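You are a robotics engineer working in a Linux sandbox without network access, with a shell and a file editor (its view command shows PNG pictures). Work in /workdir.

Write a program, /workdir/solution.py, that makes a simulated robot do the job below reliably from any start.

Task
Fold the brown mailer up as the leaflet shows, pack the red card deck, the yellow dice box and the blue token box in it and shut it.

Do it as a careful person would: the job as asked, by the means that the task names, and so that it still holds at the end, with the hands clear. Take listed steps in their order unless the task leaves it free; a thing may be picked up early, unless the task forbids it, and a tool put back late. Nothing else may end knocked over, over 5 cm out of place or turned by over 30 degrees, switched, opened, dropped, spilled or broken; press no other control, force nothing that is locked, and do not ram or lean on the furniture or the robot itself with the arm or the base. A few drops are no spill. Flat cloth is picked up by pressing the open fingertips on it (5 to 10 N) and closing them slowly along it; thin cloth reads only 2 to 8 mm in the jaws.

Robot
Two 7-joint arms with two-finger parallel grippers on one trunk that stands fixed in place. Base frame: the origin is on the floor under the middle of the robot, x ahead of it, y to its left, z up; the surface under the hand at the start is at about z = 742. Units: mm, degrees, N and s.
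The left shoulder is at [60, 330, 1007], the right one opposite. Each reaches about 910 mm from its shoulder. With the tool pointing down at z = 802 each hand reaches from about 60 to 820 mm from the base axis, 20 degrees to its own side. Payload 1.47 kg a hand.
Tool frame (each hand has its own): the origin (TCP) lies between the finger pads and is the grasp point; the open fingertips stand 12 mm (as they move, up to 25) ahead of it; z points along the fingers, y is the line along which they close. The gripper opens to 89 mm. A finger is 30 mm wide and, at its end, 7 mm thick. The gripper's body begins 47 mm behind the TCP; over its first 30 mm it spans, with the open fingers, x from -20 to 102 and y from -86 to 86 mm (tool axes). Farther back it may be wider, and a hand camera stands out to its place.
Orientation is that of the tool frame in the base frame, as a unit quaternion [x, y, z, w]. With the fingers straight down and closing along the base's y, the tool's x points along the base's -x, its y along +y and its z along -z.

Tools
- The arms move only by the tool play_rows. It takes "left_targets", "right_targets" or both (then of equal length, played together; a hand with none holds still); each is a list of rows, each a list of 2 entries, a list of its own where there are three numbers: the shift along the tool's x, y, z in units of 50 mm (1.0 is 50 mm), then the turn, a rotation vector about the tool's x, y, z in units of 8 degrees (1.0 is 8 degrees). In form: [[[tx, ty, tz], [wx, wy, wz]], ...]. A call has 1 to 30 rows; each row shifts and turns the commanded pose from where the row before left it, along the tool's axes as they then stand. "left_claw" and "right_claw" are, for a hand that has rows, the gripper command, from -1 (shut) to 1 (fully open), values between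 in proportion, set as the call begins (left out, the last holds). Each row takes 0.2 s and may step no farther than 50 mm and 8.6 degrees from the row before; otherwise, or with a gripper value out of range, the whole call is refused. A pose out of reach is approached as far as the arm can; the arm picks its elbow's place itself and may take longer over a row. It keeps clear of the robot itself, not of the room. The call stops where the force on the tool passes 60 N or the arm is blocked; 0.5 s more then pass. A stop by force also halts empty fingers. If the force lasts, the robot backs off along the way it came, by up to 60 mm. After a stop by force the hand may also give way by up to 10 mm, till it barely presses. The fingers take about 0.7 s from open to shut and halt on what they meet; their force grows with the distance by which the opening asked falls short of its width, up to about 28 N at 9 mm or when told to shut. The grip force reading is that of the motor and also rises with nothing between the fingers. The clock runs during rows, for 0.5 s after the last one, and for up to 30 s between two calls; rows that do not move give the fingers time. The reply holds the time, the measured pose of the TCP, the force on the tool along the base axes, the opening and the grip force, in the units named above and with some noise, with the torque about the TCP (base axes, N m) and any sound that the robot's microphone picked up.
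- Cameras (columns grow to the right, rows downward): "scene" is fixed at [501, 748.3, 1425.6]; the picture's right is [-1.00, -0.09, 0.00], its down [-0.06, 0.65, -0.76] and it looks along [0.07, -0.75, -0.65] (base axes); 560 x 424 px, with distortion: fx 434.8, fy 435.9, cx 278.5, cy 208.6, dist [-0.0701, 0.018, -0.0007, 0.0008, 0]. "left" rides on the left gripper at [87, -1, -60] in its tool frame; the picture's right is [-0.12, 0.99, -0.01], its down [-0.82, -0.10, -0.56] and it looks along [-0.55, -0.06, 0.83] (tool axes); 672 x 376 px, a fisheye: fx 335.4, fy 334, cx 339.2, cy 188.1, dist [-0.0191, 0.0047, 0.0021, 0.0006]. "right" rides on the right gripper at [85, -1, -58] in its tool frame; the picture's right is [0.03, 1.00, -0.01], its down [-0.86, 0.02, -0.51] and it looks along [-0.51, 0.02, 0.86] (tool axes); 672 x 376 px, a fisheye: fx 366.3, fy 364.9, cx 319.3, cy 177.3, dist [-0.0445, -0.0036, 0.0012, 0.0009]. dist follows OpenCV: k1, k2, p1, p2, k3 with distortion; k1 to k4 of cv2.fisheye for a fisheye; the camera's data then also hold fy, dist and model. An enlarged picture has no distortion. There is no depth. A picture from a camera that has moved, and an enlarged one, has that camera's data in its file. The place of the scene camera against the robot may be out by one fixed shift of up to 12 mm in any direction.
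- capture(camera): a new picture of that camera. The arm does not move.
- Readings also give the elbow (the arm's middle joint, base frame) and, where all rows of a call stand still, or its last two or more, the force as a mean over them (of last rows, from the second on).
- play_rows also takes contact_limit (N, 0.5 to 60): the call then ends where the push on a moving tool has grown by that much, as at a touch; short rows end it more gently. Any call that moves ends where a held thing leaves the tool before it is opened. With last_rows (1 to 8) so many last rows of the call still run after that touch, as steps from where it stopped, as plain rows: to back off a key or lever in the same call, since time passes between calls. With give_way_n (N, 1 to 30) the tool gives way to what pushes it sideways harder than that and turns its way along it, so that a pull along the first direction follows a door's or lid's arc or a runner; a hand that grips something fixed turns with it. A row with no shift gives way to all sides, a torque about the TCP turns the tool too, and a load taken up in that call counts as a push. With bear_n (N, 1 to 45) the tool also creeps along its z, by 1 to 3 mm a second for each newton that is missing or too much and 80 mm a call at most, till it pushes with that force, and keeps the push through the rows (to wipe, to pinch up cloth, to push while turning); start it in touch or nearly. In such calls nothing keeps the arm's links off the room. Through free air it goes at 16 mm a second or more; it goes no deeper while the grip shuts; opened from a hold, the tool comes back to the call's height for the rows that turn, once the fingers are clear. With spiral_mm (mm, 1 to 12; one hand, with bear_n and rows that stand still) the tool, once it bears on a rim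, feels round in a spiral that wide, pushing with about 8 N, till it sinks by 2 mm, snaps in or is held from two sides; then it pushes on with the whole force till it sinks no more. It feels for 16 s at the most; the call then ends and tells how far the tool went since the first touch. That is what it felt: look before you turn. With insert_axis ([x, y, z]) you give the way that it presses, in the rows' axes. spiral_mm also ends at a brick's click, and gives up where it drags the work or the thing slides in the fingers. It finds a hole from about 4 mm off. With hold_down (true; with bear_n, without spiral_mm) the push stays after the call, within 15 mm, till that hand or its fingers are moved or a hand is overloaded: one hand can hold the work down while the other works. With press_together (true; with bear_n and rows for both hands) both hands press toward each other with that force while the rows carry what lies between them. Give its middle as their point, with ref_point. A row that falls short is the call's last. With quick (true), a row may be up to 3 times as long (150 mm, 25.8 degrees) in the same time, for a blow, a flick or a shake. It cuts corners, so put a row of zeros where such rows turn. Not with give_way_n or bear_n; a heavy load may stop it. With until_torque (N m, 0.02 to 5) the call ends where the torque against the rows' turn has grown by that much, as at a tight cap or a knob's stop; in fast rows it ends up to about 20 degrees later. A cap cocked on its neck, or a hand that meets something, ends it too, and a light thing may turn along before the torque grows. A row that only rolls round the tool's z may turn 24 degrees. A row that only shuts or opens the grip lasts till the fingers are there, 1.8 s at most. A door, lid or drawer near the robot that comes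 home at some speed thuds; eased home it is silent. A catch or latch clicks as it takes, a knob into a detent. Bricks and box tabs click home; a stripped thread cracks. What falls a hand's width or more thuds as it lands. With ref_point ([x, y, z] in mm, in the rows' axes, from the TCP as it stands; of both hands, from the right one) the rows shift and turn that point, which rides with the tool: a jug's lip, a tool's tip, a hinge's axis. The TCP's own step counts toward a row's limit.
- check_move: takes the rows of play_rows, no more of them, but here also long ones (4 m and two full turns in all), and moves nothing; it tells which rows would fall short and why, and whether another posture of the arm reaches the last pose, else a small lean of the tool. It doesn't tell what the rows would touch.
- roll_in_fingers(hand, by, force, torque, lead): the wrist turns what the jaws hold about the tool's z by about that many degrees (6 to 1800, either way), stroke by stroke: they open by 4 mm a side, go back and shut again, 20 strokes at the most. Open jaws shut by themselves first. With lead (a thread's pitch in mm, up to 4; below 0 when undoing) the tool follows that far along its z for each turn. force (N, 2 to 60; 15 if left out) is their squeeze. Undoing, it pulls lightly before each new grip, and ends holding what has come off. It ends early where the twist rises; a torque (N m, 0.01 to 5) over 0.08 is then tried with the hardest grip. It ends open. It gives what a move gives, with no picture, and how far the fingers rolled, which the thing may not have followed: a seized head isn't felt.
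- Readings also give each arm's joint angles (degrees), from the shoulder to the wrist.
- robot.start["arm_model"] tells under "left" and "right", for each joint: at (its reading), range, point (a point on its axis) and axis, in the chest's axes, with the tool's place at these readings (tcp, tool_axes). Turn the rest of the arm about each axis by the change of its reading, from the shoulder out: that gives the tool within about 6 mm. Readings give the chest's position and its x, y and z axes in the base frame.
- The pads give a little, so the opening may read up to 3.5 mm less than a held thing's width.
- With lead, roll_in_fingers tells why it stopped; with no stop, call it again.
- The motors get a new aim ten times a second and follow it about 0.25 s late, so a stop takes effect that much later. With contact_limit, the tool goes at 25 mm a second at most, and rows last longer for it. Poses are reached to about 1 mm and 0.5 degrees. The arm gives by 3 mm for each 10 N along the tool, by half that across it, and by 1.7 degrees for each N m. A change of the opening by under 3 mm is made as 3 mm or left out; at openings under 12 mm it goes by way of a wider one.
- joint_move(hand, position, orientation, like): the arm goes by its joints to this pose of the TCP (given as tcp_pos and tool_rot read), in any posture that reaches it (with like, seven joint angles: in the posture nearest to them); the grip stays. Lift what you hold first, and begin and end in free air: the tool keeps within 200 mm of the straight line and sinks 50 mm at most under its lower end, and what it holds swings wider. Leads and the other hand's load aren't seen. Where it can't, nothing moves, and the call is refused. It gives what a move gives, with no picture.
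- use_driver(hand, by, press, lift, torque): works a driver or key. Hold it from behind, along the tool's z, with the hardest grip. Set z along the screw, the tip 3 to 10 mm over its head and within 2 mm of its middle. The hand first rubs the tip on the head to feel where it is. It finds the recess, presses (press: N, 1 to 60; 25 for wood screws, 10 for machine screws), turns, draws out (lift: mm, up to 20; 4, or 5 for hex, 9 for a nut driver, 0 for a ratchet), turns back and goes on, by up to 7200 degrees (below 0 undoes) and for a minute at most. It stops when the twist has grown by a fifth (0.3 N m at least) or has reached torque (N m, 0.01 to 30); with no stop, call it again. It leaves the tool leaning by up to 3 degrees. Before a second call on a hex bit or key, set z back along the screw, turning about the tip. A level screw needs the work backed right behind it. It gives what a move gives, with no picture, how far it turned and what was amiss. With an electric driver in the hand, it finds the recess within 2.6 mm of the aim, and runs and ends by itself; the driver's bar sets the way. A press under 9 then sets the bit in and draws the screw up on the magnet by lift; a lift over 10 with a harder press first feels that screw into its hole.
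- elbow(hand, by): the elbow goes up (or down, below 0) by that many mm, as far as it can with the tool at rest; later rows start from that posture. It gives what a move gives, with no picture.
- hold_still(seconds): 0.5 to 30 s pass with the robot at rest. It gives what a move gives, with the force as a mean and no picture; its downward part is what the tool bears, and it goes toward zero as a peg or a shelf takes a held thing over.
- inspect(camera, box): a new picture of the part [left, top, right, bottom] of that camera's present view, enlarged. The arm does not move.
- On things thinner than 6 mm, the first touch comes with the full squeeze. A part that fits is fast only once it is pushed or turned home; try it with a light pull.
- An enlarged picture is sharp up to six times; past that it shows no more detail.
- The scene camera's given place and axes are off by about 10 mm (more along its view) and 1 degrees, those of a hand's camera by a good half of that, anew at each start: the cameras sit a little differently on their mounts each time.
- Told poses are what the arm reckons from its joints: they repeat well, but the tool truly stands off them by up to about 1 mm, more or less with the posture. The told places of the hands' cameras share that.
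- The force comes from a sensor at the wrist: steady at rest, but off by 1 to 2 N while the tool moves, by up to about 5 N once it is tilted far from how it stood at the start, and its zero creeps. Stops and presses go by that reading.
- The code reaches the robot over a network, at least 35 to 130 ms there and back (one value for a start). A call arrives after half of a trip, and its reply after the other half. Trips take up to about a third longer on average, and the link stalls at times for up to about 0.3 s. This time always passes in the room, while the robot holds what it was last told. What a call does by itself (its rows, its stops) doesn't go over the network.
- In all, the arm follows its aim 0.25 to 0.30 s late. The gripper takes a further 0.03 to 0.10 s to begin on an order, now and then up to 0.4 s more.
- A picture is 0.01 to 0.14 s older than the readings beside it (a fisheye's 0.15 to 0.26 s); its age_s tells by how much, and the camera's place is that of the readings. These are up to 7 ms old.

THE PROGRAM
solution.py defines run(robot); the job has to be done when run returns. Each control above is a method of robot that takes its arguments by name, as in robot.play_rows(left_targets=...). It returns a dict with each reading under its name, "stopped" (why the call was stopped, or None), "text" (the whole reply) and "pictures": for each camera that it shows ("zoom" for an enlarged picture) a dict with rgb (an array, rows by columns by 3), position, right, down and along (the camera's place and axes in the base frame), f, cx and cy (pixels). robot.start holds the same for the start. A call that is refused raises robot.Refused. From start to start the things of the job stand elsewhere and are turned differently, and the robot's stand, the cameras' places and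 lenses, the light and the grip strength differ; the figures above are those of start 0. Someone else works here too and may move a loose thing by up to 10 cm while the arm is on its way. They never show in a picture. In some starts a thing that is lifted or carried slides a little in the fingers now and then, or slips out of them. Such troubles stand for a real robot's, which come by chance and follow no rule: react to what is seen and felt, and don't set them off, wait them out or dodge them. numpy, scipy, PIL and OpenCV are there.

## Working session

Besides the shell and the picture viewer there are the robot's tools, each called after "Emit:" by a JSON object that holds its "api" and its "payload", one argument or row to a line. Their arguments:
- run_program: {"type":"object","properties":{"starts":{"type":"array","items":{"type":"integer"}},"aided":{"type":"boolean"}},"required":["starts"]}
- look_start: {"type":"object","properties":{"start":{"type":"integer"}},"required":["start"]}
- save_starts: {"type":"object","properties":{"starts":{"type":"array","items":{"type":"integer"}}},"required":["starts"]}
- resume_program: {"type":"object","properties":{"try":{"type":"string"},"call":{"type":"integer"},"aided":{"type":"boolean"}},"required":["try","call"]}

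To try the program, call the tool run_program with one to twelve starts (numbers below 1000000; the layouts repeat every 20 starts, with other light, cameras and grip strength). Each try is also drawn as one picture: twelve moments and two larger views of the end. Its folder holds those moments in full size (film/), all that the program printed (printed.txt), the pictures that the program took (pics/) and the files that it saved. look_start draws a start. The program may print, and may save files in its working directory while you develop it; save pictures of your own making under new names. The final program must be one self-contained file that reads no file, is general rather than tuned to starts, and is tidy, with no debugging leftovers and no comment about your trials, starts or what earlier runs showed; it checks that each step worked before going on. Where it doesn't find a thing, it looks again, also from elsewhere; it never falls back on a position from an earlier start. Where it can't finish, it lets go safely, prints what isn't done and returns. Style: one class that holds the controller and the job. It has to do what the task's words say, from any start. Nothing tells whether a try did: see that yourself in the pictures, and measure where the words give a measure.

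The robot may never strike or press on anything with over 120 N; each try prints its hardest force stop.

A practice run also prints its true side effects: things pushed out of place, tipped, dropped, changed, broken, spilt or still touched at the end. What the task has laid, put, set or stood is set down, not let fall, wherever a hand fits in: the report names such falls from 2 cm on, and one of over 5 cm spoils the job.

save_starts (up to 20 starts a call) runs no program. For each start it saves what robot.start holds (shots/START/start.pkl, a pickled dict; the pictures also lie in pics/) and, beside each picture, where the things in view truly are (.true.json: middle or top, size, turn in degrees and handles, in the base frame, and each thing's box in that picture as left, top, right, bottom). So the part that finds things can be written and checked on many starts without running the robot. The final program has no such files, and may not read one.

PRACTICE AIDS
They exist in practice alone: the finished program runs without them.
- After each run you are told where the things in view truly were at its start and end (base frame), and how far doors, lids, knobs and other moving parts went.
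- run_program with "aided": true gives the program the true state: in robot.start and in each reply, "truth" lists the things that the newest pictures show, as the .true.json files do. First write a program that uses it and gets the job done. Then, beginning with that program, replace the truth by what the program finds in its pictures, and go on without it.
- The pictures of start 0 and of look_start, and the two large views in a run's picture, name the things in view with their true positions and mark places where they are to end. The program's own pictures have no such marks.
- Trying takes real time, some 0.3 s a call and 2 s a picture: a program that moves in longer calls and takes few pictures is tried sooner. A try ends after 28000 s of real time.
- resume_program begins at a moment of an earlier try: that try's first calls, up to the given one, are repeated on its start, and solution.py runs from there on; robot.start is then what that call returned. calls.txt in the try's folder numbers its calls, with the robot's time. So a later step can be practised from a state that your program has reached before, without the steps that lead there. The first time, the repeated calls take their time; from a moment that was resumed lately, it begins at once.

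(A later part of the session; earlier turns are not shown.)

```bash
        R = lean(hand, -X - hand * 0.6 * Y, out=out, near=np.interp(a, [30, 90], [0, 12]) if end > 0 else 0)
        length = 0.45 * self.W
        along = hand * cos(a) * Y - end * sin(a) * X
        hinge = V(end * self.W / 2, hand * (self.L / 2 - 3.3), 15)
        if a < 0:  # bent backwards, it is drawn round by its free edge
            return hinge + length * along + V(end * 15.5, hand * (a / 5 - 16), 0), R
        normal = end * cos(a) * X + hand * sin(a) * Y
        clear = 1.5 + 14 * abs(normal @ R[:, 0]) + 7 * abs(normal @ R[:, 1])
        return hinge + (length - 16) * along + clear * normal, R

    def ear(self, hand, end):
        """Fold an ear in. True if it was felt to push back."""
        p, R = self.ear_arc(hand, end, -60)
        p += end * 6 * X
        self.move({hand: [(p + V(0, hand * 110, 70), R), (p + hand * 70 * Y, R), (p, R)]}, {hand: 0})
        self.go({hand: [self.ear_arc(hand, end, a) for a in [*span(-60, 30, 10), *span(38, 155, 8)]]})
        self.wait(5)
        pressed = self.force(hand)
        self.rep('far', hand)
        p, R = self.ear_arc(hand, end, 70)
        self.state[f'{NAME[hand]} {END[end]} ear'] = 88
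        self.go({hand: [self.ear_arc(hand, end, a) for a in span(155, 70, 15)]}, still=3)
        self.rep(f'free {pressed - self.force(hand)}', hand)
        felt = np.linalg.norm(pressed - self.force(hand))
        self.move({hand: (p + V(0, hand * 70, 60), R)})
        return felt > 0.8

    def ears(self, hand):
        self.bring(-hand, self.side_place(self.sides()[0]) * V(1, 0, 1) + self.side_place(hand) * Y)
        p, R = self.ear_arc(hand, 1, -60)
        self.travel(hand, V(0, p[1] + hand * 120, 110), R)
        for end in (1, -1):
            if not (self.ear(hand, end) or self.ear(hand, end)):
                raise RuntimeError(f'the {NAME[hand]} {END[end]} ear does not fold in')
        self.rest(hand)

    def side_arc(self, hand, a):
        """The fingers under the side wall's free edge, with the wall at this angle."""
        roll = np.interp(a, [35, 75], [30, 0])
        R = lean(hand, -cos(roll) * X - hand * sin(roll) * Y, out=np.interp(a, [35, 85], [42, 0]))
        up = np.interp(a, [30, 45], [20, 0])
        r = 2 * self.H - 14 + up
        p = V(-5, hand * (self.L / 2 + r * cos(a) + 1.5 * sin(a)), 1.5 + r * sin(a) - 1.5 * cos(a))
        return p + up * R[:, 2] + hand * (7 * cos(roll) + 12 * sin(roll)) * np.cross(X, R[:, 2]), R

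    def raise_side(self, hand):
        """Lift the mailer to get a finger under the side wall, and break its crease."""
        p, R = self.side_arc(hand, 14)
        held = self.pose(-hand)
        self.travel(hand, p + V(0, hand * 20, 110), R)
        self.move({hand: [(p + V(0, hand * 30, 60), R), (p + hand * 30 * Y, R)], -hand: self.shifted(-hand, 55 * Z)},
                  {hand: 0}, step=25)
        self.move({hand: (p, R)})
        self.move({-hand: held}, step=12)
        self.rep('down', hand, -hand)
        self.go({hand: [self.side_arc(hand, a) for a in span(18, 85, 6)]}, still=2)
        self.rep('85', hand)
        self.go({hand: [self.side_arc(hand, a) for a in span(85, 38, 8)]})
        self.state[f'{NAME[hand]} outer wall'] = 44
        self.move({hand: self.shifted(hand, V(0, hand * 30, 25))})

    def nudge(self, hand):
        """Tip the lid forward by its wing, so that the back ears sit down on the base."""
        R = lean(hand, -X - hand * 0.3 * Y, out=25)
        p = V(self.W / 2, hand * (self.L / 2 + 18), self.H + self.W - 28)
        self.move({hand: [(p + V(0, hand * 90, 0), R), (p + V(75, hand * 90, 0), R), (p + 75 * X, R)]})
        self.go({hand: (p - 8 * X, R)}, step=15, still=5)
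        self.rep('nudge', hand)
        self.move({hand: (p + 35 * X, R)}, step=6)
        self.state['back wall'] = 89
        self.move({hand: (p + V(35, hand * 90, 0), R)})
        self.rep('nudged', hand)

    def roll_arc(self, hand, b, opening):
        """The open fingers astride the side wall, the inner one having turned the inner wall by this angle."""
        r = np.interp(b, [60, 180], [30, 38])
        inboard = 6.7 * sin(b / 2) + r * sin(b) - 1.5 * cos(b)
        z = self.H + 1.5 + 6.7 * cos(b / 2) + r * cos(b) + 1.5 * sin(b)
        return V(-5, hand * (self.L / 2 - inboard + opening / 2), z - setback(opening)), aim(-Z, -X)

    def roll(self, hand):
        """Stand the side wall up, roll its inner wall over the ears and pinch its tabs into their slots."""
        p, R = self.side_arc(hand, 38)
        self.move({hand: [(p + V(0, hand * 40, 50), R), (p + V(0, hand * 35, 0), R)]})
        self.go({hand: [self.side_arc(hand, a) for a in span(38, 85, 8)]})
        self.move({hand: [self.shifted(hand, V(0, hand * 65, -10)), self.roll_arc(hand, -40, 54)]}, {hand: 54})
        self.go({hand: [self.roll_arc(hand, b, 54) for b in span(-10, 120, 10)]})
        self.rep('b120', hand)
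        for b, opening in ((135, 44), (150, 36)):
            self.go({hand: self.roll_arc(hand, b, opening)}, {hand: opening}, still=1)
        R = aim(-Z, -X)
        for opening, outward in ((32, -16), (20, -10), (0, -4.5), (0, 5), (0, -4.5)):
            self.go({hand: (V(-5, hand * (self.L / 2 + 1.5 + outward), self.H - 55), R)}, {hand: opening}, step=8, still=3)
            self.rep(f'o{opening} {outward}', hand)
        self.grip(hand, 30)
        self.move({hand: self.shifted(hand, 75 * Z)})
        self.rep('off', hand)
        self.move({hand: [self.pose(hand)] * 3 + [(V(0, hand * (self.L / 2 - 6), self.H + 8), R)]}, {hand: 0})
        self.bear(hand, 15)
        self.wait(2)
        self.rep('seated', hand)
        self.state.update({f'{NAME[hand]} {part}': 90 for part in ('outer wall', 'wall top', 'inner wall')})
        self.move({hand: self.shifted(hand, V(-30, hand * 10, 70))})

    def side_wall(self, hand):
        parts = [f'{NAME[hand]} {part}' for part in ('outer wall', 'inner wall')]
        self.bring(-hand, self.side_place(hand))
        for _ in range(3):
            if self.angle(parts[0]) < 30:
                self.raise_side(hand)
                self.rest(hand)
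                self.look(parts[0])
        self.nudge(hand)
        self.roll(hand)
        self.rest(hand)
        self.look(*parts)
        if self.angle(parts[0]) < 80:
            raise RuntimeError(f'the {NAME[hand]} side wall does not lock')

    # ---- packing

    def pack(self, name):
        """Lay one thing on the stack in the middle of the mailer."""
        for _ in range(5):
            self.make_room()
            p, along = self.item(name)
            hand = LEFT if p[1] > 0 else RIGHT
            if self.take(hand, name) and self.lay_in(hand, name):
                self.packed.append(name)
            self.move({hand: (self.pose(hand)[0] * V(1, 1, 0) + V(-30, 0, 280), self.pose(hand)[1])}, {hand: 0})
            self.rest(hand)
            if name in self.packed:
                return
        raise RuntimeError(f'the {name} could not be packed')

    def take(self, hand, name):
        """Grip a thing by its long sides. True if it is in the fingers."""
        def grasp():
            p, along = self.item(name)
            return p + (5 - setback(self.state[name, 'W'])) * Z, aim(-Z, along * np.sign(along @ V(-0.1, -hand, 0)))

        p, R = grasp()
        self.travel(hand, p + 280 * Z - 30 * X, R)
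        self.move({hand: (p + 85 * Z, R)}, {hand: 89})
        if not self.still_there(hand, name):
            return False
        p, R = grasp()
        width = self.state[name, 'W']
        self.move({hand: (p + 25 * Z, R)}, {hand: min(width + 24, 89)})
        if self.go({hand: (p, R)}, step=6, contact_limit=6):
            self.go({hand: (p, R)}, {hand: width - 8}, still=3)
            self.rep('grasp', hand)
            if width - 6 < self.read(hand, 'opening') < width + 5:
                return True
            self.grip(hand, width + 20)
        self.move({hand: self.shifted(hand, 50 * Z)})
        return False

    def lay_in(self, hand, name):
        """Carry the gripped thing into the mailer and set it down, close to the back wall. True if it lies there."""
        p, R = self.pose(hand)
        Q, width = aim(-Z, -X), self.state[name, 'W']
        floor = 3 + sum(self.state[n, 'H'] for n in self.packed)
        x = min(self.W / 2 - 3 - self.state[name, 'L'] / 2, 5)
        low, high = p[2] + 28, p[2] + self.H + 10
        beside = hand * max(self.L / 2 + 170, abs(p[1]))
        self.carrying = True
        held = self.go({hand: [(V(*p[:2], low), R), (V(p[0], beside, low), R), (V(-25, hand * (self.L / 2 + 160), low), Q),
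                               (V(-25, hand * (self.L / 2 + 90), low), Q), (V(-25, hand * (self.L / 2 + 45), high), Q),
                               (V(-25, 0, high), Q), (V(x - 4, 0, high), Q)]}, still=2)
        if held:
            self.state.update(zip([(name, n) for n in (*PLACE, 'floor')],
                                  (*(self.origin + self.axes @ V(x - 4, 0, 0))[:2], self.state['turn'], self.H + 10)))
            share = self.fit([self.capture(NAME[hand])], {(name, 'x'): 8, (name, 'y'): 2, (name, 'floor'): 2}, (30, 20, 10, 5), name)
            self.rep_items(name, share)
            slid = np.clip(self.item(name)[0][0] - (x - 4), -15, 15) if share > 0.4 else 0.0
            self.go({hand: (V(x - slid, 0, high), Q)})
            self.go({hand: (V(x - slid, 0, p[2] + floor - 5), Q)}, step=5, contact_limit=5)
            self.rep('set', hand)
        self.carrying = False
        down = held and self.tip(hand)[2] < p[2] + floor + 8
        self.grip(hand, width + 8)
        self.move({hand: self.shifted(hand, (self.H + 15) * Z)})
        return down

    # ---- the lid

    def wing_arc(self, hand, b, opening):
        """The open fingers astride the upright lid's edge, the near one having turned the wing by this angle."""
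        r, R = 41, turn(Y, 90 - self.angle('back wall') - self.angle('lid'))
        hinge = V(self.W / 2 + self.H * cos(self.angle('back wall')), 0, self.H + 1.5)
        x = -r * sin(b) + 1.5 * cos(b) + opening / 2
        y = self.L / 2 - 11.5 + r * cos(b) + 1.5 * sin(b) - setback(opening) + 2
        return hinge + R @ V(x, hand * y, 0.47 * self.W), R @ lean(hand, -hand * Y, out=68)

    def wing(self, hand):
        name = f'{NAME[hand]} lid wing'
        self.bring(-hand, self.side_place(hand))
        for _ in range(2):
            p, R = self.wing_arc(hand, -35, 54)
            self.travel(hand, p + V(-10, hand * 65, 70), R, 20)
            self.move({hand: [(p + hand * 45 * Y, R), (p, R)]}, {hand: 54})
            self.go({hand: [self.wing_arc(hand, b, 54) for b in span(-20, 115, 10)]}, still=2)
            self.rep('b115', hand)
            for b, opening in ((132, 36), (148, 26), (162, 16)):
                self.go({hand: self.wing_arc(hand, b, opening)}, {hand: opening}, still=1)
            self.wait(5)
            self.rep('b162', hand)
            p, R = self.wing_arc(hand, 80, 54)
            self.go({hand: [self.wing_arc(hand, b, 54) for b in (135, 120, 100)] + [(p, R)]}, {hand: 54})
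            self.state[name] = 94
            self.move({hand: (p + hand * 50 * Y, R)})
            self.move({hand: (p + V(0, hand * 80, 70), R)}, {hand: 0})
            self.rest(hand)
            self.look(name)
            if self.angle(name) > 80:
                return
        raise RuntimeError(f'the {name} does not stay folded')

    def steady(self, hand):
        """Bear on the top of the side wall, clear of the wing."""
        R = lean(hand, X, out=52)
        p = V(-5, hand * (self.L / 2 - 6), self.H + 9)
        self.travel(hand, p + V(-20, hand * 70, 90), R)
        self.move({hand: [(p + V(-10, hand * 40, 30), R), (p + 5 * Z, R)]}, {hand: 0})
        self.bear(hand, 22)
        self.rep('steady', hand)

    def flap_pose(self, lid, flap):
        """The left hand holding the tuck flap by its side edge, at these angles of lid and flap."""
        along = turn(Y, -lid - flap) @ Z
        p = V(self.W / 2, self.L / 2 - 31, self.H + 1.5) + (self.W - 4.5) * turn(Y, -lid) @ Z + 22 * along
        return p, aim(-Y, -along)

    def crease_flap(self):
        lid = self.angle('back wall') + self.angle('lid') - 90
        p, R = self.flap_pose(lid, self.angle('tuck flap'))
        self.travel(LEFT, p + V(0, 90, 40), R, 50)
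        self.move({LEFT: [(p + 60 * Y, R), (p, R)]}, {LEFT: 60})
        self.go({LEFT: (p, R)}, {LEFT: 0}, still=3)
        self.rep('pinched', LEFT)
        self.go({LEFT: [self.flap_pose(*angles) for angles in ((5, 20), (10, 40), (15, 55), (20, 70), (30, 78), (40, 82))]})
        self.wait(4)
        self.rep('creased', LEFT, RIGHT)
        self.go({LEFT: [self.flap_pose(*angles) for angles in ((34, 70), (28, 58), (22, 47))]}, still=1)
        self.grip(LEFT, 20)
        self.state.update({'lid': 112 - self.angle('back wall'), 'tuck flap': 47})
        self.move({LEFT: self.shifted(LEFT, 45 * Y)})
        self.rep('out', LEFT)

    def roof_pose(self, lid, flap):
        """The left hand's open fingers astride the flap's crease: one pushes the flap, the other follows the lid."""
        up, along = turn(Y, -lid) @ Z, turn(Y, -lid - flap) @ Z
        ridge = V(self.W / 2, self.L / 2 - 45, self.H + 1.5) + (self.W - 4.5) * up
        front = ridge + 38 * along + 1.5 * np.cross(Y, along)
        gap = (ridge - front) @ np.cross(Y, up) + 3.5
        across = (gap * np.cross(Y, up) - np.sqrt(STRIDE ** 2 - gap ** 2) * up) / STRIDE
        R = aim(-Y, np.cross(across, Y))
        return front + across * STRIDE / 2 + 15 * R[:, 0], R

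    def shut_arc(self, a):
        """The left hand's rear finger on the lid, which stands at this angle."""
        up = turn(Y, -a) @ Z
        rear = V(self.W / 2, self.L / 2 - 45, self.H + 1.5) + (self.W - 48) * up + 1.5 * np.cross(Y, up)
        return rear + V(-STRIDE / 2, 0, 15), aim(-Y, Z)

    def tuck(self):
        """Bend the flap under, lead it in behind the front wall and press the lid home."""
        p, R = self.roof_pose(22, 52)
        over = p + 35 * R[:, 0]
        self.elbow(LEFT, 170)
        self.move({LEFT: [(over + 60 * Y, R), (over, R)]}, {LEFT: STRIDE})
        for path in ([(22, 52), (25, 62), (28, 72), (31, 82), (34, 92)], [(38, 102), (44, 111), (50, 118)], [(55, 118), (60, 117)], [(66, 113)]):
            self.go({LEFT: [self.roof_pose(*angles) for angles in path]}, still=2, step=12)
            self.rep(f'{path[-1]}', LEFT)
        self.go({LEFT: self.shut_arc(71)}, step=6, still=2)
        self.go({LEFT: [self.shut_arc(a) for a in span(70, 87, 3)]}, still=2)
        self.rep('87', LEFT, RIGHT)
        self.bear(LEFT, 12)
        self.wait(4)
        self.state.update({'lid': 88, 'tuck flap': 90, 'left lid wing': 90, 'right lid wing': 90})
        self.move({LEFT: self.shifted(LEFT, 110 * Z), RIGHT: self.shifted(RIGHT, V(0, -30, 90))}, step=20)
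        self.grip(LEFT, 0)
        self.rest(LEFT, RIGHT)
        self.look('lid', 'tuck flap')

    def free_hands(self):
        if self.holder:
            self.let_go()
        self.rest(LEFT, RIGHT)

    def shut(self):
        self.free_hands()
        self.look()
        self.steady(RIGHT)
        self.crease_flap()
        self.tuck()

E
python3 - <<'E'
from ed import *
rep("def gripper_balls",'''def oblong(x0, x1, y0, y1):
    return V((x0, y0, 0), (x1, y0, 0), (x1, y1, 0), (x0, y1, 0))


def table_grid(height, pixel):
    """Points of a level plane in the base frame, as far as the work can lie."""
    return np.stack(np.meshgrid(np.arange(150, 1150, pixel), np.arange(-750, 750, pixel), [height], indexing='ij'), -1)[:, :, 0]


def gripper_balls''','head.py')
rep("PLACE = {","SHOULDER = np.array([60.0, 330.0, 1007.0])  # the left one\nSTRIDE = 56.0  # the opening with which the fingers straddle lid and tuck flap\nPLACE = {",'head.py')
rep("np.stack(np.meshgrid(np.arange(150, 1150, pixel), np.arange(-750, 750, pixel), [height], indexing='ij'), -1)[:, :, 0]","table_grid(height, pixel)",'see.py')
rep("np.array([(i, j, 0) for i, j in ((1, 1), (-1, 1), (-1, -1), (1, -1))]) * size / 2","oblong(-0.5, 0.5, -0.5, 0.5) * size",'see.py')
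rep("np.array([[(i / 2, j / 2, k) for i, j in ((1, 1), (-1, 1), (-1, -1), (1, -1))] for k in (1, 0)])","oblong(-0.5, 0.5, -0.5, 0.5) + V([Z], [0 * Z])",'see.py')
E
python3 - <<'E'
# entry geometry of the flap: least flap angle so that its tip passes behind the front wall
import numpy as np
from t1 import truth,trueH
for k in range(20):
    T=truth(k); L,W=T['brown mailer']['size'][:2]; H=trueH(T); a=W-4.5; f=H-6
    for m in (4.5,):
        d=W-m; fl=180-np.degrees(np.arccos((a*a+f*f-d*d)/(2*a*f))); lid=90-np.degrees(np.arccos((a*a+d*d-f*f)/(2*a*d)))
        print(k,W,round(H),round(fl),round(lid),end=' | ')
E
grep -E '^\[' runs/039_start13/printed.txt | cut -c1-190
```

```text
0 121.0 72 107 57 | 1 108.0 73 109 52 | 2 116.0 66 106 59 | 3 112.0 69 107 56 | 4 123.0 69 105 59 | 5 122.0 66 105 61 | 6 124.0 68 105 60 | 7 125.0 65 104 62 | 8 125.0 75 107 57 | 9 112.0 75 109 53 | 10 108.0 68 107 55 | 11 107.0 72 109 53 | 12 110.0 69 107 55 | 13 115.0 67 106 58 | 14 108.0 73 109 52 | 15 118.0 65 105 60 | 16 118.0 75 108 55 | 17 110.0 74 109 52 | 18 110.0 71 108 54 | 19 124.0 72 106 58 | [7 473s] at flap l:[ 57.6  79.4 200.4] f[-0.6 -0.3  0.3] o70 LLW=94 LWT=90 L=-2 RLW=90 RWT=88 TF=1 M=[0. 0. 1.] 1.0 t0
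[8 475s] pinched l:[ 57.6  79.  201.1] f[-0.4 -0.8  0.3] o3 LLW=94 LWT=90 RLW=90 RWT=88 M=[0. 0. 1.] 1.0 t0
[9 479s] (20, 70) l:[ -2.7  79.5 173.8] f[-1.9  1.9  5.6] o3 r:[  -4.7 -101.3   70.8] f[-2.3  0.5 21.6] o0 LLW=94 LWT=90 L=19 RLW=90 RWT=88 TF=70 M=[0. 0. 1.] 1.0 t0
[10 481s] (40, 82) l:[-34.3  79.7 141. ] f[-4.8  2.5  3.4] o3 r:[  -4.4 -101.5   70.8] f[-1.9  0.5 21.6] o0 LLW=94 LWT=90 RLW=90 RWT=88 TF=79 M=[ 1. -0.  1.] 0.0 t0
[12 488s] back l:[ -4.2  79.5 178.9] f[-0.5  0.2  1.5] o3 LLW=94 LWT=90 L=24 RLW=90 RWT=88 TF=46 M=[ 1. -0.  1.] 0.0 t0
[14 490s] out l:[ -4.4 124.2 178.2] f[-0.6 -0.2  0.3] o20 LLW=94 LWT=90 L=23 RLW=90 RWT=88 M=[ 1. -0.  1.] 0.0 t0
[18 497s] (22, 52) l:[ 11.5  63.5 180.7] f[-1.3 -0.7  1.7] o56 r:[  -3.5 -101.6   70.8] f[-1.9  0.2 21.5] o0 LLW=94 LWT=90 L=24 RLW=90 RWT=88 TF=46 M=[0. 0. 1.] 0.0 t0
[19 498s] (34, 92) l:[ -6.7  63.3 151.3] f[-3.6  1.3  4.5] o57 r:[  -3.6 -101.6   70.8] f[-1.8  0.3 21.4] o0 LLW=94 LWT=90 L=36 RLW=90 RWT=88 TF=88 M=[0. 0. 1.] 0.0 t0
[20 500s] (50, 118) l:[-10.9  63.1 119.9] f[-4.   1.5  4. ] o56 r:[  -3.4 -101.6   70.8] f[-1.2  0.6 21.3] o0 LLW=94 LWT=90 RLW=90 RWT=88 M=[1. 0. 1.] 0.0 t0
[21 502s] (60, 117) l:[-19.3  63.2 108. ] f[-4.2  1.   2.9] o56 r:[  -3.4 -101.6   70.8] f[-1.3  0.6 21.3] o0 LLW=94 LWT=90 RLW=90 RWT=88 M=[1. 0. 1.] 0.0 t0
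[22 503s] (66, 113) l:[-26.   63.1  99.4] f[-3.7  0.7  2.5] o56 r:[  -3.4 -101.6   70.8] f[-1.2  0.7 21.2] o0 LLW=94 LWT=90 RLW=90 RWT=88 M=[1. 0. 1.] 0.0 t0
[25 505s] 68 l:[-30.7  63.5 107.8] f[ 3.1 -2.   2.8] o56 r:[  -3.4 -101.4   70.8] f[-1.2  0.8 21.3] o0 LLW=94 LWT=89 RLW=90 RWT=88 M=[-2.  1.  1.] 1.0 t0
[26 507s] 87 l:[-35.9  63.5  89.5] f[ 1.2 -0.9  3.3] o56 r:[  -3.4 -101.4   70.7] f[-1.1  0.8 21.1] o0 LLW=94 LWT=89 RLW=90 RWT=88 M=[-2.  1.  1.] 1.0 t0
[28 515s] pressed l:[-36.2  63.9  85.5] f[-1.1  1.9 11.6] o56 LLW=94 LWT=89 RLW=90 RWT=88 M=[-2.  1.  1.] 1.0 t0
[30 521s] free l:[-35.6  63.1 160.2] f[-0.8 -0.4  0.3] o56 LLW=94 LWT=89 L=88 RLW=90 RWT=88 M=[-2.  1.  1.] 1.0 t0
[34 543s] end LLW=94 LWT=89 RLW=90 RWT=88 M=[-2.  1.  1.] 1.0 t0
```

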